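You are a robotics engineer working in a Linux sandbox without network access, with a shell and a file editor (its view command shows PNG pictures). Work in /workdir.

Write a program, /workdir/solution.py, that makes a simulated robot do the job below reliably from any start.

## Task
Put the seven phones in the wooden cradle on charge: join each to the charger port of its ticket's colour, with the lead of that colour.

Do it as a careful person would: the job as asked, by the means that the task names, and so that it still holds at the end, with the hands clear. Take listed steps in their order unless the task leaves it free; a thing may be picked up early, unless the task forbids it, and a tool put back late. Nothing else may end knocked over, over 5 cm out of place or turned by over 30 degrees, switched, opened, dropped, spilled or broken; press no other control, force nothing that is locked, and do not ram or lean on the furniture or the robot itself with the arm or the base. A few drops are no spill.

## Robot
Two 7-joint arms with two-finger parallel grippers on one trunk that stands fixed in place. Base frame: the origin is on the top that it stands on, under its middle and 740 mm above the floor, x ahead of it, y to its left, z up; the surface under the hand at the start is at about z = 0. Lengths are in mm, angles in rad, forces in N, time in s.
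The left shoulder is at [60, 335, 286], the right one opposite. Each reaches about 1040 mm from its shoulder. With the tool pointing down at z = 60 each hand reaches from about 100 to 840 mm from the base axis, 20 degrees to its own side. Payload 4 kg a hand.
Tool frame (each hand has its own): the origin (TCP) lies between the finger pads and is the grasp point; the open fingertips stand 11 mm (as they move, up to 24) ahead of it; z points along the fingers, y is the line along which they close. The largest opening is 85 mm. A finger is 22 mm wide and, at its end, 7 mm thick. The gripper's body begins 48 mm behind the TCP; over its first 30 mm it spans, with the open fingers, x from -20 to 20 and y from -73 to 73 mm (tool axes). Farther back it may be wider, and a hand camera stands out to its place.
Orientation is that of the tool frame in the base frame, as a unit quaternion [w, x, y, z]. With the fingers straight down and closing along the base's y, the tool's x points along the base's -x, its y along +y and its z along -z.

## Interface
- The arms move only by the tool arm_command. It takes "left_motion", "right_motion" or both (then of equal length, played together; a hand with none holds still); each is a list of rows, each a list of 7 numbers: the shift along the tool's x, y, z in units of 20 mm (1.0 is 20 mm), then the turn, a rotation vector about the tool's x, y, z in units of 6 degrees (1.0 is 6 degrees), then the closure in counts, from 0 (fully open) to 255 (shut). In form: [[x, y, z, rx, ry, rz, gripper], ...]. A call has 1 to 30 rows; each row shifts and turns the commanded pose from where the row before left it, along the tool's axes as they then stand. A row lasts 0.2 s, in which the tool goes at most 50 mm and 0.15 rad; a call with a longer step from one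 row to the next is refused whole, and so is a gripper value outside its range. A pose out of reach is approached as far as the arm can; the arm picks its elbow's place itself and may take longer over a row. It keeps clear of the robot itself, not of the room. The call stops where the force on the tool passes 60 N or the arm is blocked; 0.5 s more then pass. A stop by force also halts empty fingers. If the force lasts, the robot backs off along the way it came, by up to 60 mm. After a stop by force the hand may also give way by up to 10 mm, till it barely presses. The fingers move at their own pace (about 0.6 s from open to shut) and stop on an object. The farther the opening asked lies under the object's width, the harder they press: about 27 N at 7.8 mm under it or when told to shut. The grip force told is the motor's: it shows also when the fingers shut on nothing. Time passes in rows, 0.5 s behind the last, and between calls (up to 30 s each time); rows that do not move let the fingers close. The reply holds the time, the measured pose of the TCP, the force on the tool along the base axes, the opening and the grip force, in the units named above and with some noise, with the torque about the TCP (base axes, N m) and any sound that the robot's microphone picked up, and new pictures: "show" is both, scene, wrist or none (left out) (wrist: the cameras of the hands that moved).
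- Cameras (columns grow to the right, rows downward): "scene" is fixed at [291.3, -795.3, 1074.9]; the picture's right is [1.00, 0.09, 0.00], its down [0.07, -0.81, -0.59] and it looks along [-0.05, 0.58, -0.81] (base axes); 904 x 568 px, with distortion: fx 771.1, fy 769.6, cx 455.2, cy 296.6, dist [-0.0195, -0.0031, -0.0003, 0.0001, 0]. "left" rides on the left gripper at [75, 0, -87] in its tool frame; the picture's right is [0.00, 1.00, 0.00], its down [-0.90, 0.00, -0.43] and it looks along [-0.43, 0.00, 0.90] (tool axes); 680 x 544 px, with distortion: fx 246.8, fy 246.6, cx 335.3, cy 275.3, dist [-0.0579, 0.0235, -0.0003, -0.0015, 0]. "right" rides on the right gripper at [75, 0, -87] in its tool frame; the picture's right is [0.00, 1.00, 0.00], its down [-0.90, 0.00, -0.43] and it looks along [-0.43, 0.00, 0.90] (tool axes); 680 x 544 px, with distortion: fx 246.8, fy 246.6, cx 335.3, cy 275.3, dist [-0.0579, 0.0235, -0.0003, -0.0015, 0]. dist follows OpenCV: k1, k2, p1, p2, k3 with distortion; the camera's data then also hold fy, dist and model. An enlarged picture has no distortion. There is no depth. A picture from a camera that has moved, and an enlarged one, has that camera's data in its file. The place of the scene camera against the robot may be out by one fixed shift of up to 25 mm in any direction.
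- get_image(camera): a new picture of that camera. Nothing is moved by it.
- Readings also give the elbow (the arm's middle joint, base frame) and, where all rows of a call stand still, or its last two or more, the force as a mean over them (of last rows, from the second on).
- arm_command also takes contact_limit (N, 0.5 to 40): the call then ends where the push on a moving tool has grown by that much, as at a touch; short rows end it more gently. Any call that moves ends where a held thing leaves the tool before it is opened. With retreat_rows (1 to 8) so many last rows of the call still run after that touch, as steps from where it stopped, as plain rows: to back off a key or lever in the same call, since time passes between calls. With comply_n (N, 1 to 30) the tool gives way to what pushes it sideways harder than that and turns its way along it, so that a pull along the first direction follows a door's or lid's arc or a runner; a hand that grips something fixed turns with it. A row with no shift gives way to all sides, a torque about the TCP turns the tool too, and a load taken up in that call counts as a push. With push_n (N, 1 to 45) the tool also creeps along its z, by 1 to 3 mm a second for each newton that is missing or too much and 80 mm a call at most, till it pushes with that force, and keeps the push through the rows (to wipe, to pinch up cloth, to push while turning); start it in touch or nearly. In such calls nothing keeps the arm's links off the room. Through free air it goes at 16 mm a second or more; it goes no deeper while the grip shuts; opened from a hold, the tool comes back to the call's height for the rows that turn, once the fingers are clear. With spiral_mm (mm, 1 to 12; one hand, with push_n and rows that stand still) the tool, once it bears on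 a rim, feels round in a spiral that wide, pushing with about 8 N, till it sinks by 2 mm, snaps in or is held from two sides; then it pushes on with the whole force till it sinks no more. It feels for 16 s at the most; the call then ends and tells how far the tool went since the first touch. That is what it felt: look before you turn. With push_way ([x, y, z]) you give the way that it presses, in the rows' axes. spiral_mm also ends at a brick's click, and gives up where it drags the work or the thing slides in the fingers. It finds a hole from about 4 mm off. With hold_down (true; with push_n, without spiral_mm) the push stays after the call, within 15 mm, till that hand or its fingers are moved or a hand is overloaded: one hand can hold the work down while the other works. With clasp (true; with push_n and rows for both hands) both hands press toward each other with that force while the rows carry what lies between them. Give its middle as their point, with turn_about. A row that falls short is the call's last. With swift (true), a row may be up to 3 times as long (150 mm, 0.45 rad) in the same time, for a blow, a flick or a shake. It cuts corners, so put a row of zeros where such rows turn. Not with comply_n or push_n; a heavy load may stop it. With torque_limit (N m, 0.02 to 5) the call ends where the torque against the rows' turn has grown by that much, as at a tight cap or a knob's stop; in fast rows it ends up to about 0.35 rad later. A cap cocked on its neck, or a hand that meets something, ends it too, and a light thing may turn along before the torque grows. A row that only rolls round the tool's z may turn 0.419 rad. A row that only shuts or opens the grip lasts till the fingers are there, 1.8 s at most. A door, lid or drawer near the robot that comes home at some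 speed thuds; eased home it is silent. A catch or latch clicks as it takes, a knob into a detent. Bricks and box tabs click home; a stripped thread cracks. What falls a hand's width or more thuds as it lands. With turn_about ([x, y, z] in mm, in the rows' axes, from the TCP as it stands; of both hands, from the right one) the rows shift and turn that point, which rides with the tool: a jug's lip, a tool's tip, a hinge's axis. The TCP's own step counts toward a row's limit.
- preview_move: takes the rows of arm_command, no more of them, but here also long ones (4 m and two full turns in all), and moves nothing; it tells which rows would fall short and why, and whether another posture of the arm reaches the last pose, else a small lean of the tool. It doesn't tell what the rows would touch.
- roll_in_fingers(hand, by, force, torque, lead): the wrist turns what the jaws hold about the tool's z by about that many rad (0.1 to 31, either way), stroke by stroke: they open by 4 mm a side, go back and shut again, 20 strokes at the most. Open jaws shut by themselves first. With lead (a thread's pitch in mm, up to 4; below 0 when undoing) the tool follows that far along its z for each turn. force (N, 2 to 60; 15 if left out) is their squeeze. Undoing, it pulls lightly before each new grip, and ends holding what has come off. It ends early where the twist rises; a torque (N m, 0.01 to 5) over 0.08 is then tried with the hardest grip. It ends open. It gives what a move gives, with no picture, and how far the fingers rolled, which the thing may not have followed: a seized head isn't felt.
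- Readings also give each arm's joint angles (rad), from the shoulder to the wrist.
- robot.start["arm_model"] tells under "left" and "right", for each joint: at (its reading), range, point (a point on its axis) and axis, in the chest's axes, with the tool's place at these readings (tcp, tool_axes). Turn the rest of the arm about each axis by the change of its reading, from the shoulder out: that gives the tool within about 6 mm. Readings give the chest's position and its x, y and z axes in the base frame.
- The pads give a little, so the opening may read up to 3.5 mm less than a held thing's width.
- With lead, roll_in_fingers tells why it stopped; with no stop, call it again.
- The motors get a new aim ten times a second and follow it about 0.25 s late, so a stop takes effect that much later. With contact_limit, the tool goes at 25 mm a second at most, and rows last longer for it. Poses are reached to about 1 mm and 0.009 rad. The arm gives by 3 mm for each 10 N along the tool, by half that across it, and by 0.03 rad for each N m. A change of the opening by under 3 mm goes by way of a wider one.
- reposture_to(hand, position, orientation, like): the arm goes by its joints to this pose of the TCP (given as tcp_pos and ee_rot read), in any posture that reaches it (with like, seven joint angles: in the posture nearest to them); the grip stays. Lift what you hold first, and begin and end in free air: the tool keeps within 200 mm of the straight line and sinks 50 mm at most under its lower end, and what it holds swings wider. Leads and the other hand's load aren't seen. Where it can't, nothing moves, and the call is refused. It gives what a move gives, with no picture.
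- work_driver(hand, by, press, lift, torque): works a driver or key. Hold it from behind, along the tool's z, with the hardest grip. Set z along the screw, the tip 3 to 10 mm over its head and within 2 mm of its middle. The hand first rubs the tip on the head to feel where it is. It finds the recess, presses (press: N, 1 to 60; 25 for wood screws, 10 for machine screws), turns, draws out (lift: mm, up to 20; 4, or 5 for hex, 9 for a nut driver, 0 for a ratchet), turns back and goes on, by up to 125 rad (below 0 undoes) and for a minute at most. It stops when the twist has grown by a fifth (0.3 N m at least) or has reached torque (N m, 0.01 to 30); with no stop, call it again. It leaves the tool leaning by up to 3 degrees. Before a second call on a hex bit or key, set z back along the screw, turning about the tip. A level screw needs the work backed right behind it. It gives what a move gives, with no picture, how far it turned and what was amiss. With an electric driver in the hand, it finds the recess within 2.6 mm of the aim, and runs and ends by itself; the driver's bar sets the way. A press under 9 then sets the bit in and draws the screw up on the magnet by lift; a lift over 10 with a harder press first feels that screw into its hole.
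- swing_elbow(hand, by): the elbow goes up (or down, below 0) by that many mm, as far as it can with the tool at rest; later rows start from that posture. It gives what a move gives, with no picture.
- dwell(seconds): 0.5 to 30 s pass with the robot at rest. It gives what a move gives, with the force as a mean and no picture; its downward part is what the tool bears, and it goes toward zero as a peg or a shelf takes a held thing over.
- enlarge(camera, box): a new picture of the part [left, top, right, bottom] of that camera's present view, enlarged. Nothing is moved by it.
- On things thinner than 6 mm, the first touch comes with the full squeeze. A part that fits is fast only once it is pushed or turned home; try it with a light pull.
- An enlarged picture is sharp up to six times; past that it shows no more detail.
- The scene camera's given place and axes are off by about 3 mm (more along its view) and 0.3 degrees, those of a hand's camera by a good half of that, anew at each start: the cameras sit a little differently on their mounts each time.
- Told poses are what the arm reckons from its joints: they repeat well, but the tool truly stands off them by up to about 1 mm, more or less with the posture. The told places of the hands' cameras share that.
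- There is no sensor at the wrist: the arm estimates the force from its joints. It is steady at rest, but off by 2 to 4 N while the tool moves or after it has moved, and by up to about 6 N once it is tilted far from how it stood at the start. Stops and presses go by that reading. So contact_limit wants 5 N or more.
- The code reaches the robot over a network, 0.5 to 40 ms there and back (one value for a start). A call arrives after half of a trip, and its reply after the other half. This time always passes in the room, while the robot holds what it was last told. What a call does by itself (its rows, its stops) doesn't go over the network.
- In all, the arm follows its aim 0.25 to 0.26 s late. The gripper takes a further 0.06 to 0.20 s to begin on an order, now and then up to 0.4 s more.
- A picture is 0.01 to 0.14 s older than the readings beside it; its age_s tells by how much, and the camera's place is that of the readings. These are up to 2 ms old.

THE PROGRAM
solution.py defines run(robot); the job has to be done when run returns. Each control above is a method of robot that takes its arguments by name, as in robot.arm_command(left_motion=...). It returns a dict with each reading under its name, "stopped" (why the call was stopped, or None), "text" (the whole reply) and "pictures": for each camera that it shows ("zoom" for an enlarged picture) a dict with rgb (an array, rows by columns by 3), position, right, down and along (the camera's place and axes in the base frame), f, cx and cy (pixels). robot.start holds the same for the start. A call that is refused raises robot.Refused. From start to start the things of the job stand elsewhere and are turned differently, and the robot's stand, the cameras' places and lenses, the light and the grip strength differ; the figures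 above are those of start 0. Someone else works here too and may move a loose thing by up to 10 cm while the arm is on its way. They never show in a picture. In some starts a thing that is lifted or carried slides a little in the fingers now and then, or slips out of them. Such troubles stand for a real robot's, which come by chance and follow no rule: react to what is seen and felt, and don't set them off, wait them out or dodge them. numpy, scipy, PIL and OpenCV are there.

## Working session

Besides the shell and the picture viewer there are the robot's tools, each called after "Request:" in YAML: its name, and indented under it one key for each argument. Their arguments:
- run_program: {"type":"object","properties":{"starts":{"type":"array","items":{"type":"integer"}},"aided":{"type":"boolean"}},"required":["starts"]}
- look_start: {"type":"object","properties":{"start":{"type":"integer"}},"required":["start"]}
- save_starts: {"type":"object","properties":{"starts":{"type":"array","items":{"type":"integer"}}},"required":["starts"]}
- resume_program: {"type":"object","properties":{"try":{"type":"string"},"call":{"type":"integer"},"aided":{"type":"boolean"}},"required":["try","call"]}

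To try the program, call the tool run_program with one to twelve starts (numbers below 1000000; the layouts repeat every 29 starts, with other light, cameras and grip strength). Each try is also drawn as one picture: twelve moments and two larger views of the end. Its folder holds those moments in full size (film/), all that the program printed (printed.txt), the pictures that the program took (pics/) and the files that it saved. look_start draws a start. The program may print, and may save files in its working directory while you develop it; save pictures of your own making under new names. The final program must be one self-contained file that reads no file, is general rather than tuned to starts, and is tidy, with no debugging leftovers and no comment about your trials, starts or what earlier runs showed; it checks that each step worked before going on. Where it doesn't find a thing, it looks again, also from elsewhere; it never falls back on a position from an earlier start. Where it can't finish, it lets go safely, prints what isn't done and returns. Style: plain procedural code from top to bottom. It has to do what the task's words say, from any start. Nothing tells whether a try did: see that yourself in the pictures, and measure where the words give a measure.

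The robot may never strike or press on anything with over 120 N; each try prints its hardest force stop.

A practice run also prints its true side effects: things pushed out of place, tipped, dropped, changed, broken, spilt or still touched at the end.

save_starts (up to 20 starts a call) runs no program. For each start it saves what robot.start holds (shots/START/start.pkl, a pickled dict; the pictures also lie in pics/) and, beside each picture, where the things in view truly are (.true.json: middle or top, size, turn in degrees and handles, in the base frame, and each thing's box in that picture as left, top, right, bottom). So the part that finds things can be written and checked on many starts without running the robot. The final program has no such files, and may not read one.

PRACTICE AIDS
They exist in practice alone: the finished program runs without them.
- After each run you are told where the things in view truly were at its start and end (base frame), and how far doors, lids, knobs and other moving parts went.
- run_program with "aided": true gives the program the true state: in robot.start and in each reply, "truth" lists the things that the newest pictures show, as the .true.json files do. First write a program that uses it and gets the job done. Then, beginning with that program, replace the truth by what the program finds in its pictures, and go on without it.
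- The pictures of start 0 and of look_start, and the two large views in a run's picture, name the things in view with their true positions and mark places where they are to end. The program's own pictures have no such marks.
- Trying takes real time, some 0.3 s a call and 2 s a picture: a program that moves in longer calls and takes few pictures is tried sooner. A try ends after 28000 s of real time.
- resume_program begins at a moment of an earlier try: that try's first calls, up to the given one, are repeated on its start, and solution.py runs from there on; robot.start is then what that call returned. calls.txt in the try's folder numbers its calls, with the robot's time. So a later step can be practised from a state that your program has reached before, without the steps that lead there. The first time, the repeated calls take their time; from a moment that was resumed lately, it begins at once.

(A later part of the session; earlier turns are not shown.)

```bash
cd /workdir; cat src/40_survey.py src/45_bench.py
```

```text
# ---------------------------------------------------------------- the cameras and the ports

def finger_outline(width):
    """Edges of the finger pads on the camera's side, in the tool's frame."""
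    strokes = []
    for s in (-1, 1):
        inner, outer = s * (width / 2 + 1.5), s * (width / 2 + 6.5)
        strokes += [((11, inner, -11), (11, inner, 18), -s * Y), ((11, outer, -11), (11, outer, 9), s * Y)]
        strokes += 3 * [((11, inner + 0.7 * s, -13.2), (11, outer - 0.7 * s, -13.2), -Z),
                        ((11, outer + 0.7 * s, 11.4), (11, outer + 3.7 * s, 11.4), -Z)]
    return stroke_outline(strokes, 1.0)


def fit_fingers(pic, position, axes, width):
    """How far the fingers appear off their true place, in the tool's frame, and how well they fit."""
    ray = position - pic["position"]
    starts = []
    for depth in steps_along(ray / np.linalg.norm(ray), 10, 2.5):
        offset, score = best_shift(pic, pic["grey"], finger_outline(width), position + depth, axes,
                                   steps_along(pic["right"], 8, 0.4), steps_along(pic["down"], 10, 0.4))
        starts.append((score, position + depth + offset))
    start = max(starts, key=lambda found: found[0])[1]
    fits = [fit_shape([(pic, pic["grey"])], finger_outline(width + error), start, axes,
                      [5, 5, 5, 1e-4, 1e-4, 1e-4], [1.2, 0.8, 0.5, 0.4]) for error in np.arange(-0.4, 0.41, 0.1)]
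    centre, _, share = max(fits, key=lambda fit: fit[2])
    return (centre - position) @ axes, share


def calibrate_camera(hand):
    """Takes the camera's colour cast from the bench and the error of its place from the fingers."""
    set_opening(hand, 18.5)
    for x, y in ((250, 200), (220, 150), (280, 250)):
        travel(hand, np.array([x, hand.side * y, 130.0]), tool_axes(), rest=3)
        pic = look_at(hand, hand.position + hand.axes @ (11, 0, 3), 68)
        bench = bench_colour(pic["rgb"])
        if bench is not None:
            hand.balance = BENCH_RGB / BENCH_RGB[1] * bench[1] / bench
        error, share = fit_fingers(pic, hand.position, hand.axes, hand.width)
        if share > 0.7:
            hand.camera_error = error
            break
    set_opening(hand, 85)


def colour_marks(pic, row):
    """Colours and places of the patches that have the size of a row's marks, taken to lie at their height."""
    points = grid(row.top * Z, X, Y, np.arange(200, 680.0), np.arange(-500, 500.0))
    labels = labels_at(pic, points)
    marks = []
    for number, colour in enumerate(COLOURS, 1):
        mask = cv2.morphologyEx(np.uint8(labels == number), cv2.MORPH_OPEN, np.ones((9, 9), np.uint8))
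        _, _, stats, middles = cv2.connectedComponentsWithStats(mask)
        for (_, _, across, deep, area), (j, i) in zip(stats[1:], middles[1:]):
            if row.area[0] < area < row.area[1] and area > 0.6 * across * deep and across > 0.5 * row.pitch:
                marks.append((colour, points[int(round(i)), int(round(j))]))
    return marks


def line_up(marks, pitch):
    """Finds the marks that form an even row; returns its middle, its yaw and each colour's offset, or None."""
    best = {}
    for (_, start), (_, end) in itertools.permutations(marks, 2):
        length = np.linalg.norm(end - start)
        if end[1] - start[1] < 0.8 * length or abs(length - 6 * pitch) > 0.2 * pitch:
            continue
        slots = np.linspace(start, end, 7)
        found = {}
        for colour, place in sorted(marks, key=lambda mark: mark[0] == "white"):
            distances = np.linalg.norm(slots - place, axis=1)
            slot = np.argmin(distances) - 3
            if distances.min() < 0.15 * pitch and slot not in [taken for taken, _ in found.values()]:
                found.setdefault(colour, (slot, place))
        best = max(best, found, key=len)
    if len(best) < len(COLOURS) - 1:
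        return None
    slots, places = zip(*best.values())
    run, middle = np.polyfit(slots, np.array(places), 1)
    spare = [slot for slot in range(-3, 4) if slot not in slots]
    offsets = {colour: pitch * (best[colour][0] if colour in best else spare[0]) for colour in COLOURS}
    return middle, np.arctan2(-run[0], run[1]), offsets


def frame_outline(size, offsets=(0,)):
    """Outline of the light frames round ports that stand side by side."""
    y, z = np.array(size) / 2
    strokes = []
    for offset, s in itertools.product(offsets, (-1, 1)):
        strokes += [((0, offset - y + 1, s * z), (0, offset + y - 1, s * z), Z),
                    ((0, offset + s * y, 1.2 - z), (0, offset + s * y, z - 1.2), Y)]
        strokes += strokes[-1:]
    return stroke_outline(strokes, 0.5 * len(offsets) ** 0.5)


def fit_row(pics, row, centre, axes):
    """Refines a row of ports by its frames; returns its centre, its axes and how well it fits."""
    def outline(pic, c, a):
        offsets = row.pitch * np.arange(-3, 4)
        columns = project(pic, c + offsets[:, None] * a[:, 1])[:, 0]
        return frame_outline(row.frame, offsets[np.abs(columns / pic["grey"].shape[1] - 0.5) < 0.48])(pic, c, a)

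    starts = [best_shift(pic, pic["grey"], outline, centre, axes, steps_along(axes[:, 0], 16, 0.5),
                         steps_along(axes[:, 1], 7, 0.5), line=True)[0] for pic in pics]
    return fit_shape([(pic, pic["grey"]) for pic in pics], outline, centre + np.mean(starts, 0), axes,
                     [3, 3, 2, 0.004, 1e-4, 0.02], [2.5, 1.8, 1.2, 1.0, 1.0], line=True)


def find_rows(hands):
    """Looks for the charger's labels and the phones' tickets, from new places until both rows are seen."""
    marks, rows = {kind: [] for kind in ROWS}, {}
    for x, y, z, pitch in ((420, 140, 220, 0.1), (480, 170, 230, 0.0), (300, 200, 170, 0.45), (400, 100, 280, 0.2)):
        for hand in hands:
            travel(hand, np.array([x, hand.side * y, z], float), tool_axes(pitch=pitch), rest=2)
            pic = look(hand)
            for kind, row in ROWS.items():
                marks[kind] += colour_marks(pic, row)
        rows = {kind: line_up(marks[kind], row.pitch) for kind, row in ROWS.items()}
        if all(rows.values()):
            return rows
    raise RuntimeError("the charger's labels or the phones' tickets were not found")


def find_ports(hands):
    """Returns the centre and the axes of the port for each (colour, kind of plug)."""
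    ports = {}
    for kind, (middle, yaw, offsets) in find_rows(hands).items():
        row, axes = ROWS[kind], attitude(yaw)
        centre = at_height(middle - row.behind * axes[:, 0], row.height)
        for back in (40, 70, 20):
            pics = []
            for hand in hands:
                spot = centre + hand.side * 1.8 * row.pitch * axes[:, 1]
                travel(hand, at_height(spot - back * X + hand.side * 30 * Y, CLEAR_HEIGHT + 10), tool_axes(pitch=0.3), rest=2)
                pics.append(look_at(hand, spot, 3.4 * row.pitch))
            found, found_axes, share = fit_row(pics, row, centre, axes)
            if share > 0.35:
                break
        else:
            raise RuntimeError(f"the ports for the {kind} plugs were not found")
        for colour, offset in offsets.items():
            ports[colour, kind] = SimpleNamespace(centre=at_height(found + offset * found_axes[:, 1], row.height),
                                                  axes=attitude(angles_of(found_axes)[0]))
    return ports


# ---------------------------------------------------------------- the bench round the charger

def on_bench(job, ahead, left, height=0.0):
    return at_height(job.charger.centre + job.charger.axes @ (ahead, left, 0), height)


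def from_charger(job, points):
    """How far points lie ahead of the charger's face and left of its middle, and their height."""
    return (points - at_height(job.charger.centre, 0)) @ job.charger.axes


def in_furniture(job, points, margin=2.0):
    ahead, left, height = np.moveaxis(from_charger(job, points), -1, 0)
    return np.any([(ahead > near - margin) & (np.abs(left) < half + margin) & (height < top + margin)
                   for near, half, top in FURNITURE], 0)


def hand_for(job, *places):
    """The hand that has the shorter reach to the farthest of the places."""
    return min(job.hands, key=lambda hand: max(np.linalg.norm(place - hand.shoulder) for place in places))


def rest_hand(hand):
    place = np.array([260.0, hand.side * 330.0, 260.0])
    if np.linalg.norm(hand.position - place) > 30:
        travel(hand, place, tool_axes(yaw=hand.side * 0.6))


def use_hand(job, hand):
    """Gets the other hand out of this one's way, and this one's elbow up."""
    for other in job.hands:
        if other is not hand:
            rest_hand(other)
    if hand.joints[2] < -0.75:
        take_home_posture(hand)


def tool_yaw(job, hand, spot, heading):
    """A yaw at which the fingers close across a heading, without the elbow swinging out to the wall."""
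    room = (ROOM[1] - 35 - hand.side * from_charger(job, spot)[1]) / 300
    least = max(0.35 - np.arcsin(np.clip(room, -1, 1)), -1.0)
    return hand.side * max(least - 0.3 + (hand.side * heading - least + 0.3) % np.pi, least)


def close_views(job, hand, spot, heading):
    """Three enlarged pictures of a spot; the last is taken with the fingers right above it."""
    axes = attitude(tool_yaw(job, hand, spot, heading))
    pics = []
    set_opening(hand, 85)
    for ahead, sides in ((65, (50, -50)), (0, (0,))):
        corners = [spot + axes @ (ahead + a, side + b, 0) for a in (-45, 45) for b in (-80, 80) for side in sides]
        excess = np.maximum(from_charger(job, np.array(corners))[:, :2].max(0) - ROOM, 0)
        for side in sides:
            place = spot + axes @ (ahead, hand.side * side, 0) - job.charger.axes[:, :2] @ excess
            travel(hand, *leaning(hand, at_height(place, CLEAR_HEIGHT + max(spot[2] - 20, 0)), axes @ FINGERS_DOWN), rest=1)
            pics.append(look_at(hand, spot, 150))
    return pics


def thin_parts(mask):
    """The parts of a mask with 1 mm cells that can be pieces of a lead."""
    count, parts, stats, _ = cv2.connectedComponentsWithStats(np.uint8(mask))
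    keep = stats[:, cv2.CC_STAT_AREA] > 160
    keep[parts[cv2.distanceTransform(np.uint8(mask), cv2.DIST_L2, 5) > 16]] = False
    return keep[parts] & mask


def map_bench(job):
    """Looks down on the bench; returns level points 1 mm apart, which of them are bare and which show each lead."""
    hand = job.hands[0]
    use_hand(job, hand)
    set_opening(hand, 85)
    points = grid(on_bench(job, 0, 0, 3), X, Y, np.arange(-370, ROOM[0] + 30), np.arange(-365, ROOM[1] + 30))
    labels, distances = [], []
    for ahead, left, yaw in ((40, 400, np.pi / 2), (-150, 150, 0), (-150, -150, 0)):
        spot = on_bench(job, ahead, left)
        travel(hand, *leaning(hand, spot + attitude(yaw) @ (45, 0, 330), tool_axes(yaw)), rest=1)
        labels.append(labels_at(look_at(hand, spot, 580), points))
        distances.append(np.abs((points - spot) @ attitude(yaw) / (232, 290, 1e3)).max(2))
    labels = np.choose(np.argmin(distances, 0), labels) * ~in_furniture(job, points)
    return SimpleNamespace(points=points, bare=labels == BENCH,
                           leads={colour: thin_parts(labels == number_of(colour)) for colour in COLOURS})


def grown(mask, by):
    return cv2.distanceTransform(np.uint8(~mask), cv2.DIST_L2, 5) <= by


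def lies_over(bench, upper, lower):
    """Whether one lead hides a stretch of another."""
    bridge = grown(bench.leads[upper], 3) & grown(bench.leads[lower], 14)
    pieces, joined = (cv2.connectedComponents(np.uint8(mask))[0]
                      for mask in (bench.leads[lower], bench.leads[lower] | bridge))
    return joined < pieces


def topmost(bench, colour, loose):
    """The loose lead that has to be lifted first to free the one of this colour."""
    passed = [colour]
    while uppers := [upper for upper in loose if upper not in passed and lies_over(bench, upper, passed[-1])]:
        passed.append(uppers[0])
    return passed[-1]


def free_strip(job, bench, colour):
    """How far ahead there is room for a lead to lie crosswise, left of the cradle; None if there is none."""
    ahead, left, _ = np.moveaxis(from_charger(job, bench.points), -1, 0)
    taken = ~(bench.bare | grown(bench.leads[colour], 6)) & (left > 305) & (left < 520)
    taken = cv2.morphologyEx(np.uint8(taken), cv2.MORPH_OPEN, np.ones((2, 2), np.uint8)).sum(1) > 4
    middles = ahead[:, len(left[0]) // 2]
    room = np.array([np.abs(middles[taken] - middle).min(initial=99) for middle in middles])
    room *= (middles < ROOM[0] - 60) & (bench.points[:, 0, 0] > 220)
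    return middles[room >= min(room.max(), 50)].max() if room.max() > 32 else None
```

```bash
cd /workdir; cat src/50_plugs.py src/60_grasp.py
```

```text
# ---------------------------------------------------------------- finding plugs

def body_outline(size):
    """Outline of a plug's rounded body, without the stretch where the cable leaves it."""
    inner = size / 2 - ROUNDING

    def outline(pic, centre, axes):
        eye, strokes = (pic["position"] - centre) @ axes, []
        for k, si, sj in itertools.product(range(3), (-1, 1), (-1, 1)):
            i, j = (k + 1) % 3, (k + 2) % 3
            if (si * eye[i] > inner[i]) != (sj * eye[j] > inner[j]):
                run, middle = np.eye(3)[k], np.zeros(3)
                middle[[i, j]] = si * inner[i], sj * inner[j]
                side = np.cross(run, middle - eye)
                side *= np.sign(side @ middle) / np.linalg.norm(side)
                middle += ROUNDING * side
                strokes.append((middle - (inner[k] - 0.5) * run, middle + (inner[k] - 0.5) * run, side))
                strokes += strokes[-1:] * (k == 1)
        points, normals = stroke_outline(strokes, 0.7)(pic, centre, axes)
        pixels = project(pic, centre + points @ axes.T)
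        tail = project(pic, centre - (size[0] / 2 + np.arange(1, 12))[:, None] * axes[:, 0])
        free = np.linalg.norm(pixels[:, None] - tail, axis=2).min(1) > 3.1 * pixels_per_mm(pic, centre)
        return points[free], normals[free]
    return outline


def plug_pattern(kind):
    """Points of a plug's middle plane, with weights: above zero where its colour must show, below where not."""
    half_length, half_width = BODY[kind][:2] / 2
    parts = [(np.linspace(2 - half_length, half_length - 2, 7), np.linspace(1.5 - half_width, half_width - 1.5, 5), 0.75),
             (-half_length - np.arange(2, 19, 2), [0], 0.25),
             (np.linspace(3 - half_length, half_length - 3, 5), [-half_width - 2.5, half_width + 2.5], -0.35),
             (-half_length - np.array([3.5, 6, 9]), [-6, 6], -0.3),
             (half_length + TIP[kind] + np.array([4, 7]), [-3, 0, 3], -0.1),
             (half_length + np.array([2.5, 5]), [0.5 - half_width - 1, half_width + 0.5], -0.1)]
    points = [list(itertools.product(xs, ys)) for xs, ys, _ in parts]
    weights = [np.full(len(p), part[2] / len(p)) for p, part in zip(points, parts)]
    return np.concatenate(points), np.concatenate(weights)


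def plugs_in_mask(mask, points, colour):
    """Guesses at plugs in a level grid of points 1 mm apart, of which the mask tells those that have the colour."""
    thickness = cv2.distanceTransform(np.uint8(mask), cv2.DIST_L2, 5)
    count, blobs = cv2.connectedComponents(np.uint8(thickness > 4))
    yaws, image, guesses = np.radians(np.arange(-180, 180, 6)), mask.astype(np.float32), []
    turns = np.array([attitude(yaw)[:2, :2] for yaw in yaws])
    for blob in range(1, count):
        middles = np.argwhere(blobs == blob)
        if len(middles) > 900:
            continue
        for kind in BODY:
            pattern, weights = plug_pattern(kind)
            places = middles[:, None, None] + pattern @ turns.transpose(0, 2, 1)
            scores = sample(image, places[..., ::-1]) @ weights
            for _ in range(2):
                m, t = np.unravel_index(np.argmax(scores), scores.shape)
                guesses.append(SimpleNamespace(colour=colour, kind=kind, centre=points[tuple(middles[m])],
                                               axes=attitude(yaws[t]), score=scores[m, t]))
                scores[np.linalg.norm(middles - middles[m], axis=1) < 9] = 0
    return guesses


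def distinct(guesses, least):
    """The best guess at each place, best first."""
    kept = []
    for guess in sorted(guesses, key=lambda g: -g.score):
        apart = [np.any(np.abs((guess.centre - k.centre)[:2] @ k.axes[:2, :2]) > (20, 9)) for k in kept]
        if guess.score > least and all(apart):
            kept.append(guess)
    return kept


def fit_plug(pics, guess):
    """Fits both kinds of body near a guess and returns the plug that fits best."""
    views = [(pic, colour_strength(pic, guess.colour)) for pic in pics]
    fits = []
    for kind, roll in itertools.product(BODY, (0, -1.2, 1.2)):
        centre, axes, share = fit_shape(views, body_outline(BODY[kind]), guess.centre, guess.axes @ attitude(roll=roll),
                                        [3, 3, 4, 0.3, 0.2, 0.15], [3, 2, 1.2, 0.8, 0.6])
        fits.append(SimpleNamespace(colour=guess.colour, kind=kind, centre=centre, axes=axes,
                                    score=share - 0.06 * abs(roll)))
    return max(fits, key=lambda fit: fit.score)


def patch(spot, reach, height):
    steps = np.arange(-reach, reach + 0.1)
    return grid(at_height(spot, height), X, Y, steps, steps)


def plugs_in_views(job, pics, colour, spot):
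    """The loose plugs of a colour that close views of a spot show."""
    guesses = []
    for height in (4, 9, 14, 20, 26, 32, 38, 45):
        points = patch(spot, 70, height)
        mask = np.all([labels_at(pic, points) == number_of(colour) for pic in pics], 0)
        guesses += plugs_in_mask(mask & ~in_furniture(job, points), points, colour)
    plugs = distinct([fit_plug(pics, guess) for guess in distinct(guesses, 0.5)[:3]], 0.38)
    return [plug for plug in plugs if (colour, plug.kind) not in job.seated]


def clutter_in_views(pics, spot):
    """Balls that fill the cables and plugs round a spot: their centres, radii and colour numbers."""
    heights = np.arange(0.5, 90, 1.5)
    steps = np.arange(-66, 66.1, 1.5)
    points = grid(at_height(spot, 0), X, Y, steps, steps)[:, :, None] + heights[:, None] * Z
    radii, numbers = [], []
    for pic in pics:
        inside = sum(cv2.distanceTransform(np.uint8(pic["labels"] == n), cv2.DIST_L2, 5) for n in range(1, BENCH))
        pixels = project(pic, points)
        radii.append(sample(inside, pixels) * ((points - pic["position"]) @ pic["along"]) / pic["f"])
        numbers.append(sample(pic["labels"], pixels, smooth=False))
    radius = np.min(radii, 0) * np.all(np.equal(numbers, numbers[0]), 0)
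    chosen = (radius > 0.8) & (radius >= maximum_filter1d(radius, 11))
    return SimpleNamespace(points=points[chosen], radii=radius[chosen], numbers=numbers[0][chosen])


# ---------------------------------------------------------------- picking leads up and laying them down

def finger_room(job, position, axes, opening, points, radii):
    """The gap that the gripper, coming down to a pose, leaves to the given balls; far below 0 if it meets furniture."""
    shell = [(a * along, b * (opening / 2 + beside), height - FINGERTIP) for a in (-1, 1) for b in (-1, 0, 1)
             for along, beside, height in ((11, 7, 0), (11, 14, 10), (19, 22, 38), (22, 45, 66))]
    if in_furniture(job, position + np.array(shell) @ axes.T, 1.0).any():
        return -50.0
    along, beside, height = ((points - position) @ axes).T
    outside = np.stack([np.abs(along) - 11, np.abs(beside) - opening / 2 - 7, -FINGERTIP - height])
    gaps = np.linalg.norm(np.maximum(outside, 0), axis=0) + np.minimum(outside.max(0), 0) - radii
    return gaps.min(initial=2.5)


def grips_on(job, hand, plug, clutter):
    """Ways to grip a plug, each with a score. After a grip that is ready, the plug can go straight into its port."""
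    length, width, height = BODY[plug.kind]
    heading, pitch, roll = angles_of(plug.axes)
    flat = plug.centre[2] < height / 2 + 2.2 and abs(pitch) < 0.12 and abs(roll) < 0.5
    centre = at_height(plug.centre, height / 2) if flat else plug.centre
    yaw = tool_yaw(job, hand, centre, heading)
    axes, turn = attitude(yaw), wrapped(heading - yaw, np.pi)
    forward = np.cos(heading - yaw) > 0
    across = (width * abs(np.cos(roll)) + height * abs(np.sin(roll))) * np.cos(turn) + length * abs(np.sin(turn))
    local = np.abs((clutter.points - centre) @ plug.axes)
    own = (clutter.numbers == number_of(plug.colour)) & (local[:, 1] < width / 2 + 1) & (local[:, 0] < 40)
    grips = []
    for back, rise, gap, aside in itertools.product((3, 6, 1, 10, -6, -11), (0, 3.6), (3.5, 1.8), (0, -1.5, 1.5)):
        if abs(aside) > gap - 1.5 or rise > height - 4:
            continue
        floor = rise + (0 if flat else max(centre[2] - height / 2 - 1.5, 0))
        position = at_height(centre - back * plug.axes[:, 0] + aside * axes[:, 1], floor + FINGERTIP + 0.8)
        ready = flat and forward and rise == 0 and 0 < back < 8
        room = finger_room(job, position, axes, across + 2 * gap, clutter.points[~own], clutter.radii[~own])
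        held = SimpleNamespace(colour=plug.colour, kind=plug.kind, ready=ready, width=height if abs(roll) > 0.9 else width,
                               centre=(centre - position) @ axes @ FINGERS_DOWN * (1, 0, 1),
                               axes=FINGERS_DOWN @ attitude(0 if forward else np.pi))
        score = room + 2 * ready + (plug.kind == "wide") - 0.1 * abs(back - 3) - 0.3 * rise + 0.2 * gap - 0.1 * abs(aside)
        grips.append(SimpleNamespace(position=position, axes=axes @ FINGERS_DOWN, opening=across + 2 * gap,
                                     held=held, room=room, score=score))
    return grips


def plan_grip(job, hand, plugs, clutter):
    """The best grip on one of the plugs, unlike those that have failed before."""
    grips = [grip for plug in plugs for grip in grips_on(job, hand, plug, clutter)
             if in_reach(hand, grip.position) and grip.room > -20]
    for grip in grips:
        grip.score -= sum(1.5 * np.exp(-np.linalg.norm(grip.position - place) / 6) for place in job.missed)
    return max(grips, key=lambda grip: grip.score, default=None)


def pick_up(job, hand, grip):
    """Takes a grip and checks by the opening that the fingers hold what they were meant to."""
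    set_opening(hand, grip.opening)
    travel(hand, grip.position + 48 * Z, grip.axes)
    if move(hand, (grip.position, grip.axes), step=5, contact_limit=8)["stopped"]:
        shift(hand, 1.5 * Z)
    short = hand.position[2] - grip.position[2]
    if short < 6:
        work_fingers(hand, 0)
    if short >= 6 or abs(hand.width - grip.held.width) > 1.5:
        job.missed.append(grip.position)
        work_fingers(hand, grip.opening)
        raise Setback(f"the grip on the {grip.held.colour} lead missed")
    hand.held = grip.held
    hand.held.ready &= short < 1.2


def check_hold(hand):
    if abs(hand.width - hand.held.width) > 2:
        raise Setback(f"the {hand.held.colour} lead has slipped out")


def lower_lead(hand, spot, heading):
    """Lifts the held lead till it hangs free, and lowers it over a spot till its other plug lies on the bench."""
    axes, ahead = attitude(heading) @ hand.held.axes.T, attitude(heading)[:, 0]
    move(hand, leaning(hand, at_height(hand.position, HANG_HEIGHT), hand.axes), step=38)
    move(hand, leaning(hand, at_height(spot + 30 * ahead, HANG_HEIGHT), axes), step=38, rest=4)
    move(hand, leaning(hand, at_height(spot + 30 * ahead, 300), axes), leaning(hand, at_height(spot + 15 * ahead, 230), axes),
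         leaning(hand, at_height(spot, CLEAR_HEIGHT), axes), step=24)
    check_hold(hand)


def release(hand):
    work_fingers(hand, hand.width + 6)
    hand.held = None


def put_down(hand):
    """Sets what the hand holds down right below it, and lifts the hand off."""
    upright = tool_axes(wrist_angles(hand, hand.axes)[0])
    move(hand, (at_height(hand.position, min(hand.position[2], 72)), upright), step=24)
    move(hand, (at_height(hand.position, FINGERTIP + 2), upright), step=5, contact_limit=8)
    release(hand)
    move(hand, (at_height(hand.position, CLEAR_HEIGHT), upright), step=30)
```

```bash
cd /workdir; cat src/70_insert.py src/90_run.py; cat w/dev.py
```

```text
# ---------------------------------------------------------------- plugging in

def look_at_held(hand):
    """Takes a picture of the held plug and what lies ahead of it, and measures anew how the plug sits."""
    held = hand.held
    pic = look_at(hand, hand.position + hand.axes @ (held.centre - 9 * X), 66)
    centre, axes = hand.position + hand.axes @ held.centre, hand.axes @ held.axes
    image = colour_strength(pic, held.colour)
    level = np.median(sample(image, project(pic, centre + plug_pattern(held.kind)[0][:35] @ axes[:, :2].T)))
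    image = np.clip(image / max(float(level), 0.1), 0.5, 0.85)

    def outline(*pose):
        points, normals = body_outline(BODY[held.kind] - 0.45 * Y)(*pose)
        behind_tip = points[:, 0] < BODY[held.kind][0] / 2 - ROUNDING - 0.2
        return points[behind_tip], normals[behind_tip]

    offset, _ = best_shift(pic, image, outline, centre, axes, steps_along(axes[:, 0], 8, 0.4), steps_along(axes[:, 1], 1.2, 0.4))
    centre, _, held.score = fit_shape([(pic, image)], outline, centre + offset, axes,
                                      [4, 1, 1e-4, 1e-4, 1e-4, 1e-4], [1.2, 0.8, 0.5])
    held.centre = (centre - hand.position) @ hand.axes
    return pic


def measure_port(pic, port, kind):
    outline = frame_outline(ROWS[kind].frame)
    offset, _ = best_shift(pic, pic["grey"], outline, port.centre, port.axes,
                           steps_along(port.axes[:, 0], 5, 0.25), steps_along(port.axes[:, 1], 4, 0.25), line=True)
    return fit_shape([(pic, pic["grey"])], outline, port.centre + offset, port.axes,
                     [3, 3, 0.02, 1e-4, 1e-4, 1e-4], [0.8, 0.6, 0.5], line=True)


def pose_before_port(held, mouth, port_axes, gap):
    """Tool pose that holds the plug's tip gap mm in front of a port's mouth."""
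    axes = port_axes @ held.axes.T
    centre = mouth - (gap + TIP[held.kind] + BODY[held.kind][0] / 2) * port_axes[:, 0]
    return centre - axes @ held.centre, axes


def way_past_cables(job, port):
    """The sideways offset at which the hand comes down before a port, beside any cable that hangs over it."""
    for colour, kind in job.seated:
        over, other = ((job.ports[colour, k].centre - port.centre) @ port.axes for k in ("narrow", "wide"))
        if kind == "narrow" and over[2] > 20 and abs(over[1]) < 30:
            return (over[1] - 24 * np.sign(other[1] - over[1])) * port.axes[:, 1]
    return np.zeros(3)


def plug_in(job, hand):
    """Takes the held plug to its port and pushes it home; it is home when it snaps in."""
    held = hand.held
    port = job.ports[held.colour, held.kind]
    ahead = port.axes[:, 0]
    position, axes = pose_before_port(held, port.centre, port.axes, 8)
    beside = position - 8 * ahead + way_past_cables(job, port)
    move(hand, (at_height(hand.position, CLEAR_HEIGHT + 10), hand.axes), (at_height(beside, CLEAR_HEIGHT + 10), axes),
         (beside, axes), (position, axes), step=24, rest=2)
    for lift in (0.3, 0.3, 2, -1.5):
        check_hold(hand)
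        mouth, _, share = measure_port(look_at_held(hand), port, held.kind)
        move(hand, pose_before_port(held, (mouth if share > 0.3 else port.centre) + lift * Z, port.axes, 6), step=10, rest=1)
        start = hand.position
        reply = shift(hand, (6 + TIP[held.kind] + 6.5) * ahead, step=2.5, contact_limit=16)
        if "snap" in reply["text"]:
            job.seated.add((held.colour, held.kind))
            shift(hand, -4 * ahead)
            release(hand)
            move(hand, (at_height(hand.position, CLEAR_HEIGHT), hand.axes), step=24)
            return True
        move(hand, (start - 2 * ahead, hand.axes), step=10, rest=1)
    return False


def unplug(job, colour, kind):
    """Pulls a plug out of its port and returns the hand that holds it."""
    port = job.ports[colour, kind]
    hand = hand_for(job, port.centre)
    use_hand(job, hand)
    length, width, height = BODY[kind]
    held = SimpleNamespace(colour=colour, kind=kind, ready=False, width=width,
                           centre=np.array([-3, 0, FINGERTIP - height / 2]), axes=FINGERS_DOWN)
    position, axes = pose_before_port(held, port.centre, port.axes, -TIP[kind])
    pick_up(job, hand, SimpleNamespace(position=position, axes=axes, opening=width + 8, held=held))
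    shift(hand, -25 * port.axes[:, 0], step=5)
    job.seated.discard((colour, kind))
    return hand


# ---------------------------------------------------------------- the job

def side_of(job, colour, kind):
    return from_charger(job, job.ports[colour, kind].centre)[1]


def landing_side(job, colour):
    """How far left of the charger's middle a lead's free plug is to lie: to the right of all that is plugged in."""
    port = side_of(job, colour, "wide")
    return max(min([port - 75] + [side_of(job, *key) - 65 for key in job.seated if key[0] != colour]), port - 140)


def lead_in_the_way(job, bench, colour):
    """A loose lead that has to be put aside before this one is plugged in, or None."""
    loose = [other for other in COLOURS if other not in job.stuck and all((other, kind) not in job.seated for kind in BODY)]
    ahead, left, _ = np.moveaxis(from_charger(job, bench.points), -1, 0)
    ends = [side_of(job, colour, kind) for kind in BODY]
    needed = (ahead > -200) & (left > min(landing_side(job, colour), *ends) - 35) & (left < max(ends) + 35)
    blockers = [other for other in loose if other != colour and (bench.leads[other] & needed).sum() > 40]
    blockers.sort(key=lambda other: -left[bench.leads[other]].mean())
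    return next((top for other in blockers + [colour] if (top := topmost(bench, other, loose)) != colour), None)


def take_lead(job, colour, guesses, hand=None, goal=None):
    """Looks closely at the places where plugs of a lead are thought to lie, and takes the best grip there."""
    best, looked = None, []
    for guess in guesses[:3]:
        if any(np.linalg.norm(guess.centre - spot) < 50 for spot in looked):
            continue
        looked.append(guess.centre)
        taker = hand or hand_for(job, guess.centre, goal)
        use_hand(job, taker)
        pics = close_views(job, taker, guess.centre, angles_of(guess.axes)[0])
        grip = plan_grip(job, taker, plugs_in_views(job, pics, colour, guess.centre), clutter_in_views(pics, guess.centre))
        if grip and (best is None or grip.score > best[1].score):
            best = taker, grip
        if best and best[1].room > 0 and (best[1].held.kind == "wide" or (colour, "wide") in job.seated):
            break
    if best is None:
        raise Setback(f"no plug of the {colour} lead was found that can be gripped")
    use_hand(job, best[0])
    pick_up(job, *best)
    shift(best[0], 12 * Z, step=6)
    return best[0]


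def guesses_on(bench, colour):
    guesses = distinct(plugs_in_mask(bench.leads[colour], bench.points, colour), 0.5)
    return sorted(guesses, key=lambda guess: -guess.score - 0.15 * (guess.kind == "wide"))


def put_aside(job, bench, colour):
    """Lays a lead crosswise on the free bench to the left of the cradle."""
    ahead = free_strip(job, bench, colour)
    if ahead is None:
        raise Setback(f"there is no room to put the {colour} lead aside")
    hand = take_lead(job, colour, guesses_on(bench, colour), hand=job.hands[0])
    way = 1 if hand.held.axes[0, 0] < 0 else -1
    lower_lead(hand, on_bench(job, ahead - way * (22 if hand.held.kind == "wide" else -22), 405 + way * 75), way * np.pi / 2)
    put_down(hand)


def start_lead(job, bench, colour):
    """Lays a lead down beside its port and, if it is held well by its wide plug, plugs that in."""
    lane = on_bench(job, -60, landing_side(job, colour) + 35)
    hand = take_lead(job, colour, guesses_on(bench, colour), goal=lane)
    if hand.held.ready and hand.held.kind == "wide":
        lower_lead(hand, lane, 0)
        if plug_in(job, hand):
            return
    lay_out(job, hand)


def lay_out(job, hand):
    """Lays the held lead out straight on the cleared bench beside its port."""
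    side = landing_side(job, hand.held.colour) + (45 if hand.held.kind == "wide" else 0)
    lower_lead(hand, on_bench(job, -70, side), 0)
    put_down(hand)


def finish_lead(job, colour, kind, guesses):
    """Plugs in the end of a lead that is still loose."""
    landing = on_bench(job, -45, landing_side(job, colour))
    hand = take_lead(job, colour, guesses, goal=job.ports[colour, kind].centre)
    if not (hand.held.ready and plug_in(job, hand)):
        travel(hand, at_height(landing, CLEAR_HEIGHT), attitude(-0.4) @ hand.held.axes.T)
        put_down(hand)


def let_go(job):
    """After a setback: sets down what a hand still holds, and lifts the hands off."""
    for hand in job.hands:
        try:
            if hand.held and abs(hand.width - hand.held.width) < 2:
                put_down(hand)
            if hand.grip == 255:
                release(hand)
            if hand.position[2] < CLEAR_HEIGHT - 5:
                move(hand, (at_height(hand.position, CLEAR_HEIGHT), hand.axes), step=24)
        except Setback as setback:
            print("Setback:", setback)


def connect(job, colour):
    """Works at one lead, a step at a time, until both its plugs are home or the steps are used up."""
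    tries, job.stuck = 0, []
    for _ in range(16):
        loose = [kind for kind in BODY if (colour, kind) not in job.seated]
        blocker = None
        try:
            if not loose:
                return
            if len(loose) == 2:
                tries, bench = 0, map_bench(job)
                blocker = lead_in_the_way(job, bench, colour)
                if blocker:
                    put_aside(job, bench, blocker)
                else:
                    job.expected = SimpleNamespace(centre=on_bench(job, -42, landing_side(job, colour), 3), axes=attitude(-0.3))
                    start_lead(job, bench, colour)
            elif tries < 3:
                tries += 1
                finish_lead(job, colour, loose[0], [job.expected] if tries == 1 else guesses_on(map_bench(job), colour))
            else:
                lay_out(job, unplug(job, colour, next(kind for kind in BODY if kind not in loose)))
        except Setback as setback:
            print("Setback:", setback)
            job.failures.append(blocker)
            if job.failures.count(blocker) > 1:
                job.stuck.append(blocker)
            let_go(job)


def run(robot):
    job = SimpleNamespace(hands=[new_hand(robot, name) for name in ("left", "right")], seated=set(), missed=[], failures=[])
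    for hand in job.hands:
        take_home_posture(hand)
    for hand in job.hands:
        calibrate_camera(hand)
    job.ports = find_ports(job.hands)
    wide = [port for (_, kind), port in job.ports.items() if kind == "wide"]
    job.charger = SimpleNamespace(centre=np.mean([port.centre for port in wide], 0), axes=wide[0].axes)
    for colour in sorted(COLOURS, key=lambda colour: -side_of(job, colour, "wide")):
        connect(job, colour)
    for hand in job.hands:
        rest_hand(hand)
    print("Not done:", [key for key in job.ports if key not in job.seated])


# ================= DEV ONLY =================
from builtins import print as _print
import pickle as _pickle, copy as _copy, time as _time
_D = SimpleNamespace(n=0, clock=0.0, log=open('log.txt', 'w'), rec=open('rec.pkl', 'wb'), depth=0, wall=470, setbacks=0, limit=4, truth=None)
np.set_printoptions(precision=2, suppress=True, linewidth=200)
def _lite(v, d=0):
        if 'rgb' in v: return {k: x for k, x in v.items() if not (isinstance(x, np.ndarray) and x.size > 20)}
        if 'pictures' in v: return {k: x for k, x in v.items() if k in ('stopped', 'clock')}
        return {k: _lite(x, d+1) for k, x in v.items()}
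    if isinstance(v, SimpleNamespace):
        return SimpleNamespace(**{k: _lite(x, d+1) for k, x in vars(v).items() if k not in ('robot', 'lens', 'bare', 'leads') and not (isinstance(x, np.ndarray) and x.size > 30000) and not callable(x)})
    if isinstance(v, (list, tuple)): return type(v)(_lite(x, d+1) for x in v)
    if callable(v): return None
    return v
def _short(v):
        if 'rgb' in v: return 'pic%s' % v.get('n')
        if 'pictures' in v: return 'reply(%s)' % v['stopped']
        return '{%d}' % len(v)
    if isinstance(v, SimpleNamespace):
        if hasattr(v, 'side'): return v.name
        if hasattr(v, 'hands'): return 'job'
        if hasattr(v, 'bare'): return ''
        out = []
        for k, x in vars(v).items():
            if k == 'axes' and x is not None:
                a = x if x[2, 2] > -0.5 else FINGERS_DOWN @ x
                out.append('ypr' + str(np.degrees(angles_of(a)).round(1)))
            elif k in ('colour', 'kind', 'centre'): out.append(_short(x))
            else: out.append(k + '=' + _short(x))
        return '<' + ' '.join(out) + '>'
    if isinstance(v, (list, tuple)):
        return '[%d]' % len(v) if len(v) > 4 else '(' + ', '.join(_short(x) for x in v) + ')'
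    if isinstance(v, np.ndarray): return str(v) if v.size <= 4 else 'A%s' % (v.shape,)
    if isinstance(v, (float, np.floating)): return '%.2f' % v
    return str(v)
def LOG(*a):
    print('#%d t%.0f' % (_D.n, _D.clock), '  ' * _D.depth, *[x if isinstance(x, str) else _short(x) for x in a], file=_D.log, flush=True)
def _watch(name):
    f = globals().get(name)
    if f is None: return
    def g(*a, **k):
        before, n0 = _copy.deepcopy(_lite(a)), _D.n
        args = ' '.join(_short(x) for x in a if not (isinstance(x, SimpleNamespace) and hasattr(x, 'hands')))
        if name in _OUTER: LOG('>' + name, args)
        _D.depth += 1
        try: r = f(*a, **k)
        finally: _D.depth -= 1
        if name == 'look_at_held': LOG(name, a[0].held, r)
        elif name == 'map_bench': LOG(name)
        elif name == 'pick_up': pass
        else: LOG(name, '' if name in _OUTER or name in _NOARGS else args, '=', r)
        if name == 'find_ports': _D.wall = r['red', 'wide'].centre[1] + 500
        if name == 'connect': DEV_SNAP(a[0])
        _pickle.dump((name, n0, _D.n, before, _lite(r)), _D.rec); _D.rec.flush()
        return r
    globals()[name] = g
_OUTER = ('connect', 'put_aside', 'start_lead', 'finish_lead', 'lay_out', 'unplug', 'plug_in', 'check_seats')
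_NOARGS = ('fit_fingers', 'fit_row', 'measure_port', 'plugs_in_views', 'plan_grip', 'find_ports', 'map_bench', 'lead_in_the_way', 'free_strip', 'guesses_on', 'pick_up', 'plan_pinch')
for _n in _NOARGS + _OUTER + ('look_at_held', 'seat_gap'): _watch(_n)
def print(*a, **k):
    if 'file' in k: return _print(*a, **k)
    LOG('PRINT', *[str(x) for x in a])
    if a and str(a[0]).startswith('Setback'):
        _D.setbacks += 1
        if _D.setbacks > _D.limit: raise SystemError('too many setbacks')
    else: _print(*a)
_prepared = prepared
def prepared(hand, pic):
    pic.update(n=_D.n, balance=hand.balance, hand=hand.name, tcp=hand.position, tool=hand.axes, width=hand.width)
    _pickle.dump(('pic', _D.n, _D.n, None, _lite(dict(pic, position=pic['position'] - hand.axes @ hand.camera_error))), _D.rec)
    return _prepared(hand, pic)
class _Robot:
    def __init__(self, robot): self.r, self.start, self.Refused = robot, robot.start, robot.Refused
    def __getattr__(self, name):
        def call(**k):
            _D.n += 1
            r = getattr(self.r, name)(**k)
            _D.clock = r.get('clock', _D.clock)
            h = 'left' if 'left_motion' in k else 'right'
            extra = [l for l in r['text'].split('\n') if l.strip() and not l.startswith(('left', 'right', 'chest', 'clock', 'stops so far', 'hardest press'))]
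            if name == 'arm_command' and (r['stopped'] or extra or 'contact_limit' in k or 'push_n' in k or np.linalg.norm(r[h + '_force']) > 8):
                LOG('move', h, np.array(r[h + '_tcp_pos']), 'F', np.array(r[h + '_force']), 'w', r[h + '_grip_width'], ' | '.join(extra).replace('the force on the tool changed by as much as was asked','limit').split('; the commanded')[0][:200])
            if name == 'arm_command' and r['left_elbow'][1] > _D.wall: LOG('ELBOW', np.array(r['left_elbow']), np.array(r['left_tcp_pos']))
            return r
        return call
def DEV_SNAP(job):
    job.hands[0].robot.get_image(camera='scene'); LOG('scene')
_run = run
def run(robot):
    t = _time.time()
    try: _run(_Robot(robot))
    except SystemError as e: _print(e)
    finally: LOG('END real', _time.time() - t, 'cpu', _time.process_time())
```

```bash
cd /workdir; ls runs | tail -12; ls runs/016_start4 | head -20; ls runs/016_start4/film; cat w/lg.py w/v.py w/resume.py w/b1.py w/lib.py w/build.sh; python w/lg.py 016
```

```text
013_start13
013_start3
013_start4
014_start3
015_start3
016_start0
016_start13
016_start3
016_start4
016_start5
016_start7
017_start4
calls.txt
film
film.png
log.txt
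pics
printed.txt
rec.pkl
solution.py
00_0s.png
01_37s.png
02_80s.png
03_105s.png
04_148s.png
05_205s.png
06_280s.png
07_382s.png
08_519s.png
09_604s.png
10_677s.png
11_785s.png
import sys,re,glob
# usage: lg.py run [-s summary | from to]   run may be a prefix such as 016
def c(l):
    l=re.sub(r' +',' ',l); l=re.sub(r' t\d+ ',' ',l,count=1); l=l.replace('score=','s').replace('A(3, 3), ','').replace('plugs_in_views','seen').replace('look_at_held','held').replace('measure_port','port').replace('[ ','[').replace(' ]',']')
    l=re.sub(r'(\d+\.\d)\d+(?=[ \]])',r'\1',l); l=re.sub(r'stopped in row \d+ \(\w+ hand\): ','STOP ',l); l=l.replace('position=','').replace('opening=','o').replace('width=','w').replace('ready=','r')
    return l[:230]
run=sys.argv[1]
if len(sys.argv)==2:
    for d in sorted(glob.glob(f'/workdir/runs/{run}*')):
        out=[]
        for l in open(d+'/log.txt'):
            n=l.split()[0]; m=re.search(r'>(put_aside|start_lead|finish_lead|lay_out|unplug|pinch\w*|reseat) *(\w*) *(\w*)',l)
            if m: out.append(n[1:]+':'+{'put_aside':'P','start_lead':'S','finish_lead':'F','lay_out':'LAY','unplug':'UNPLUG'}.get(m[1],m[1])+m[2][:2])
            elif 'PRINT' in l: out.append('!'+n[1:]+' '+l.split('PRINT')[1].strip().replace('Setback: ','').replace('the ','')[:70]+'!')
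            elif 'plug_in  = False' in l: out.append('NOFIT')
            elif re.search('pop|thud|leant|blocked|left the|slip',l): out.append('{'+n[1:]+' '+re.search('pop|thud|leant|blocked|left the|slip',l)[0]+'}')
            elif 'END' in l: out.append(l.strip())
        print(d.split('_')[-1],' '.join(out)); print()
else:
    a,b=int(sys.argv[2]),int(sys.argv[3])
    for l in open(f'/workdir/runs/{run}/log.txt'):
        if a<=int(l.split()[0][1:])<=b and not re.search(r' scene|>plug_in|= None$|map_bench',l.rstrip()): print(c(l.rstrip()))
from lib import *
# usage: v.py cols run:call ...  shows the latest picture at or before that call, with seen plugs and the planned grip
def show(run,n):
    R=records(run); pics=[r for r in R if r[0]=='pic' and r[1]<=n]
    calls=[int(l.split()[0]) for l in open(f'/workdir/runs/{run}/calls.txt') if 'enlarge' in l or 'get_image' in l]
    k=max(c for c in calls if c<=n); im=cv2.imread(picfile(run,k))
    if not pics or pics[-1][1]!=k: return label(im[::-1,::-1].copy(),f'{run[4:]} {k}')
    p=pics[-1][4]
    for name,n0,n1,a,r in R:
        if n1==k and name=='plugs_in_views':
            for q in r: draw_plug(im,p,q)
        if n1==k and name=='plan_grip' and r is not None:
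            for s in (-1,1):
                c=[r.position+r.axes@(u,s*(r.opening/2+v),FINGERTIP) for u,v in ((-11,0),(11,0),(11,7),(-11,7))]
                cv2.polylines(im,[project(p,np.array(c)).round().astype(np.int32)],True,(0,0,0),2,cv2.LINE_AA)
    return label(im,f'{run[4:]} {k}')
if __name__=='__main__':
    cols=int(sys.argv[1]); L=[]
    for a in sys.argv[2:]:
        run,ns=a.split(':'); run=os.path.basename(glob.glob('/workdir/runs/'+run.replace('s','_start'))[0])
        L+=[show(run,int(n)) for n in ns.split(',')]
    mont(L,'/workdir/w/m.png',cols,w=min(1800//cols,680),gamma=0.85)
# usage: resume.py RUN CALL body.py  -> builds solution.py that restores the job as it was at CALL and runs body(job)
from lib import *
import base64,subprocess
run,n,body=sys.argv[1],int(sys.argv[2]),sys.argv[3]
jobs=[r for r in records(run) if r[3] and hasattr(r[3][0],'hands') and r[1]<=n]
r=max(jobs,key=lambda r:r[1]); print('job from',r[0],r[1])
open('/workdir/w/_res.py','w').write('''
import base64 as _b64
def _run(robot):
    job = _pickle.loads(_b64.b64decode(%r))
    pics = {h.name: robot.r.get_image(camera=h.name)["pictures"][h.name] for h in job.hands}
    _D.n = %d + 2; _D.wall = job.charger.centre[1] + 500
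    for h in job.hands:
        h.robot, h.lens = robot, pics[h.name]
        take_readings(h, robot.r.dwell(seconds=0.5)); _D.n += 1
    body(job)
'''%(base64.b64encode(pickle.dumps(r[3][0])).decode(),n)+open(body).read())
subprocess.run(['/workdir/w/build.sh','w/_res.py'])
def body(job):
    L, R = job.hands
    port = job.ports['red', 'wide']; held = L.held; ahead = X
    def pic(t): 
        look_at(R, on_bench(job, -20, -20, 60), 260); LOG('exp', t)
    move(R, (on_bench(job, -190, -300, 110), tool_axes(0.9, 1.0)), rest=1)
    position, axes = pose_before_port(held, port.centre, port.axes, 8)
    beside = position - 8 * ahead + way_past_cables(job, port)
    move(L, (at_height(L.position, 130), L.axes), (at_height(beside, 130), axes), step=24); pic('above')
    move(L, (at_height(beside, 80), axes), step=24); pic('80')
    move(L, (beside, axes), step=24); pic('down')
    move(L, (position, axes), step=24, rest=2); pic('before')
    mouth, _, share = measure_port(look_at_held(L), port, held.kind)
    move(L, pose_before_port(held, mouth + 0.3 * Z, port.axes, 6), step=10, rest=1)
    shift(L, (6 + 9 + 6.5) * ahead, step=2.5, contact_limit=16); pic('in')
    shift(L, -4 * ahead); release(L)
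    move(L, (at_height(L.position, 80), L.axes), step=24); pic('up80')
    move(L, (at_height(L.position, 120), L.axes), step=24); pic('up120')
    work_fingers(L, 85); pic('open')
    shift(L, np.array([55., -40, 0])); pic('view')
import glob,sys,pickle,json,os
sys.path.insert(0,'/workdir/w')
for _f in sorted(glob.glob('/workdir/src/*.py')): exec(compile(open(_f).read(),_f,'exec'))
from mont import mont
import geo
np.set_printoptions(precision=2,suppress=True,linewidth=170)
def loadall(run,name): return pickle.load(open(f'{run}/{name}.pkl','rb'))
PAL=np.array([[0,0,0],[0,0,255],[0,140,255],[0,255,255],[0,220,0],[255,60,0],[220,0,160],[255,255,255],[60,70,50]],np.uint8)
def labimg(p): return PAL[p['labels']]
_cal={}
def calpic(run,name,h):
    if (run,h) not in _cal:
        d=loadall(run,'fin_'+h); pic=d['pic']; st=d['state']; add_colours(pic,np.ones(3))
        err,share=fit_fingers(pic,np.array(st[h+'_tcp_pos']),geo.quat_R(st[h+'_ee_rot']),st[h+'_grip_width'])
        b=bench_colour(pic['rgb']); _cal[run,h]=err,BENCH_RGB/BENCH_RGB[1]*b[1]/b
    err,bal=_cal[run,h]
    d=loadall(run,name); p=d['pic']; p['position']=p['position']-geo.quat_R(d['state'][h+'_ee_rot'])@err; add_colours(p,bal)
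    return p
def truth_plugs(start):
    out={}
    for f in glob.glob(f'/workdir/shots/{start%29}/pics/*.true.json'):
        for t in json.load(open(f))['things']:
            if t['name'].endswith('plug'):
                c,k,_=t['name'].split(); out[c,k]=t
    return out
def draw_plug(im,pic,p,col=(255,0,255)):
    pts,n=body_outline(BODY[p.kind])(pic,p.centre,p.axes)
    for u,v in project(pic,p.centre+pts@p.axes.T): cv2.circle(im,(int(round(u*4)),int(round(v*4))),3,col,-1,cv2.LINE_AA,2)
def bgr(p): return p['rgb'][...,::-1].copy()
def records(run,name=None):
    out=[]
    with open(f'/workdir/runs/{run}/rec.pkl','rb') as f:
        while True:
            try: r=pickle.load(f)
            except Exception: break
            if name is None or r[0]==name: out.append(r)
    return out
_pm={}
def picfile(run,n):
    if run not in _pm:
        calls=[int(l.split()[0]) for l in open(f'/workdir/runs/{run}/calls.txt') if 'enlarge' in l or 'get_image' in l]
        fs=sorted([f for f in glob.glob(f'/workdir/runs/{run}/pics/*.png') if not os.path.basename(f).startswith('000_')],key=lambda f:int(os.path.basename(f).split('_')[0]))
        if len(calls)!=len(fs): print('picmap mismatch',len(calls),len(fs))
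        _pm[run]=dict(zip(calls[len(calls)-len(fs):],fs))
    return _pm[run][n]
def full(run,p):
    p=dict(p); p['rgb']=cv2.imread(picfile(run,p['n']))[...,::-1].copy()
    add_colours(p,p['balance']); return p
def dots(im,px,col=(255,0,255),r=1):
    for u,v in np.reshape(px,(-1,2)): cv2.circle(im,(int(round(u*4)),int(round(v*4))),4*r,col,-1,cv2.LINE_AA,2)
    return im
def label(im,t):
    im=im[::-1,::-1].copy(); cv2.putText(im,str(t),(5,30),0,0.9,(0,255,255),2); return im[::-1,::-1].copy()
if os.path.exists('/workdir/w/m.png'): os.remove('/workdir/w/m.png')
def rawpic(run,n,bal=None):
    f=picfile(run,n); j=json.load(open(f[:-4]+'.json')); p={k:(np.array(v) if isinstance(v,list) else v) for k,v in j.items()}
    p['rgb']=cv2.imread(f)[...,::-1].copy(); b=bench_colour(p['rgb'])
    add_colours(p,BENCH_RGB/BENCH_RGB[1]*b[1]/b if bal is None else bal); return p
#!/bin/sh
# usage: build.sh [final | extra.py ...]
cd /workdir
if [ "$1" = final ]; then cat src/*.py > solution.py; else cat src/*.py w/dev.py "$@" > solution.py; fi
python3 -m py_compile solution.py && rm -rf __pycache__ && wc -l solution.py
start0 25:Pre 48:Pbl 71:Ppu 94:Sye 116:Fye 142:Sbl !152 grip on blue lead missed! 159:Sbl !169 grip on blue lead missed! 176:Sbl !186 grip on blue lead missed! 193:Sbl !203 grip on blue lead missed! 210:Sbl !220 grip on blue lead missed! #220 t327  END real 494.15 cpu 25.81

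start13 25:Pre 48:Pbl 71:Sye 94:Fye !102 no plug of yellow lead was found that can be gripped! 108:Fye !121 no plug of yellow lead was found that can be gripped! 127:Fye !140 no plug of yellow lead was found that can be gripped! 140:UNPLUGye {144 pop} 144:LAYle 157:Sye 178:Fye 202:Ppu 226:Sbl !236 grip on blue lead missed! 243:Sbl !254 grip on blue lead missed! #254 t396  END real 606.64 cpu 28.14

start3 25:Pre 48:Pbl 71:Sye 92:Fye 116:Ppu 139:Sbl 160:Fbl 184:Swh 204:Fwh 228:Sre 239:LAYle 252:Sre !263 grip on red lead missed! 271:Sre !282 grip on red lead missed! 290:Sre 301:LAYri 315:Sre 332:LAYri 346:Sre !357 grip on red lead missed! 365:Sre !376 grip on red lead missed! 384:Sre !395 grip on red lead missed! #395 t602  END real 948.78 cpu 36.78

start4 25:Pbl 48:Pre 71:Sye 91:Fye 115:Ppu 138:Sbl 158:Fbl 182:Swh 203:Fwh 228:Sre 248:Fre {251 pop} 272:Pgr 296:Spu 306:LAYle 319:Spu 346:Fpu 371:Sor 392:For 417:Sgr {431 leant} !431 stopped in row 6 (right hand): force on tool passed its limit at 78 N ! {433 leant} {434 thud} 442:Sgr !453 grip on green lead missed! 461:Sgr !472 grip on green lead missed! 480:Sgr !491 grip on green lead missed! 499:Sgr !510 grip on green lead missed! #510 t785  END real 1236.81 cpu 46.86

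start5 25:Pre 48:Pbl 71:Sye 91:Fye 115:Ppu 138:Sbl 158:Fbl 182:Swh 203:Fwh 228:Sre 238:LAYle 251:Sre 263:LAYri 277:Sre !284 no plug of red lead was found that can be gripped! 291:Sre 302:LAYri 316:Sre !323 no plug of red lead was found that can be gripped! 330:Sre !337 no plug of red lead was found that can be gripped! 344:Sre !351 no plug of red lead was found that can be gripped! 358:Sre !365 no plug of red lead was found that can be gripped! #365 t553  END real 855.48 cpu 35.14

start7 25:Pre !35 grip on red lead missed! 42:Pre !52 grip on red lead missed! 59:Pbl 82:Sye 102:Fye 126:Pre !136 grip on red lead missed! 143:Ppu 166:Sbl 186:Fbl 207:Fbl 233:Swh 254:Fwh 279:Pgr 302:Sre !313 grip on red lead missed! 321:Sre !332 grip on red lead missed! #332 t487  END real 757.52 cpu 32.17
```

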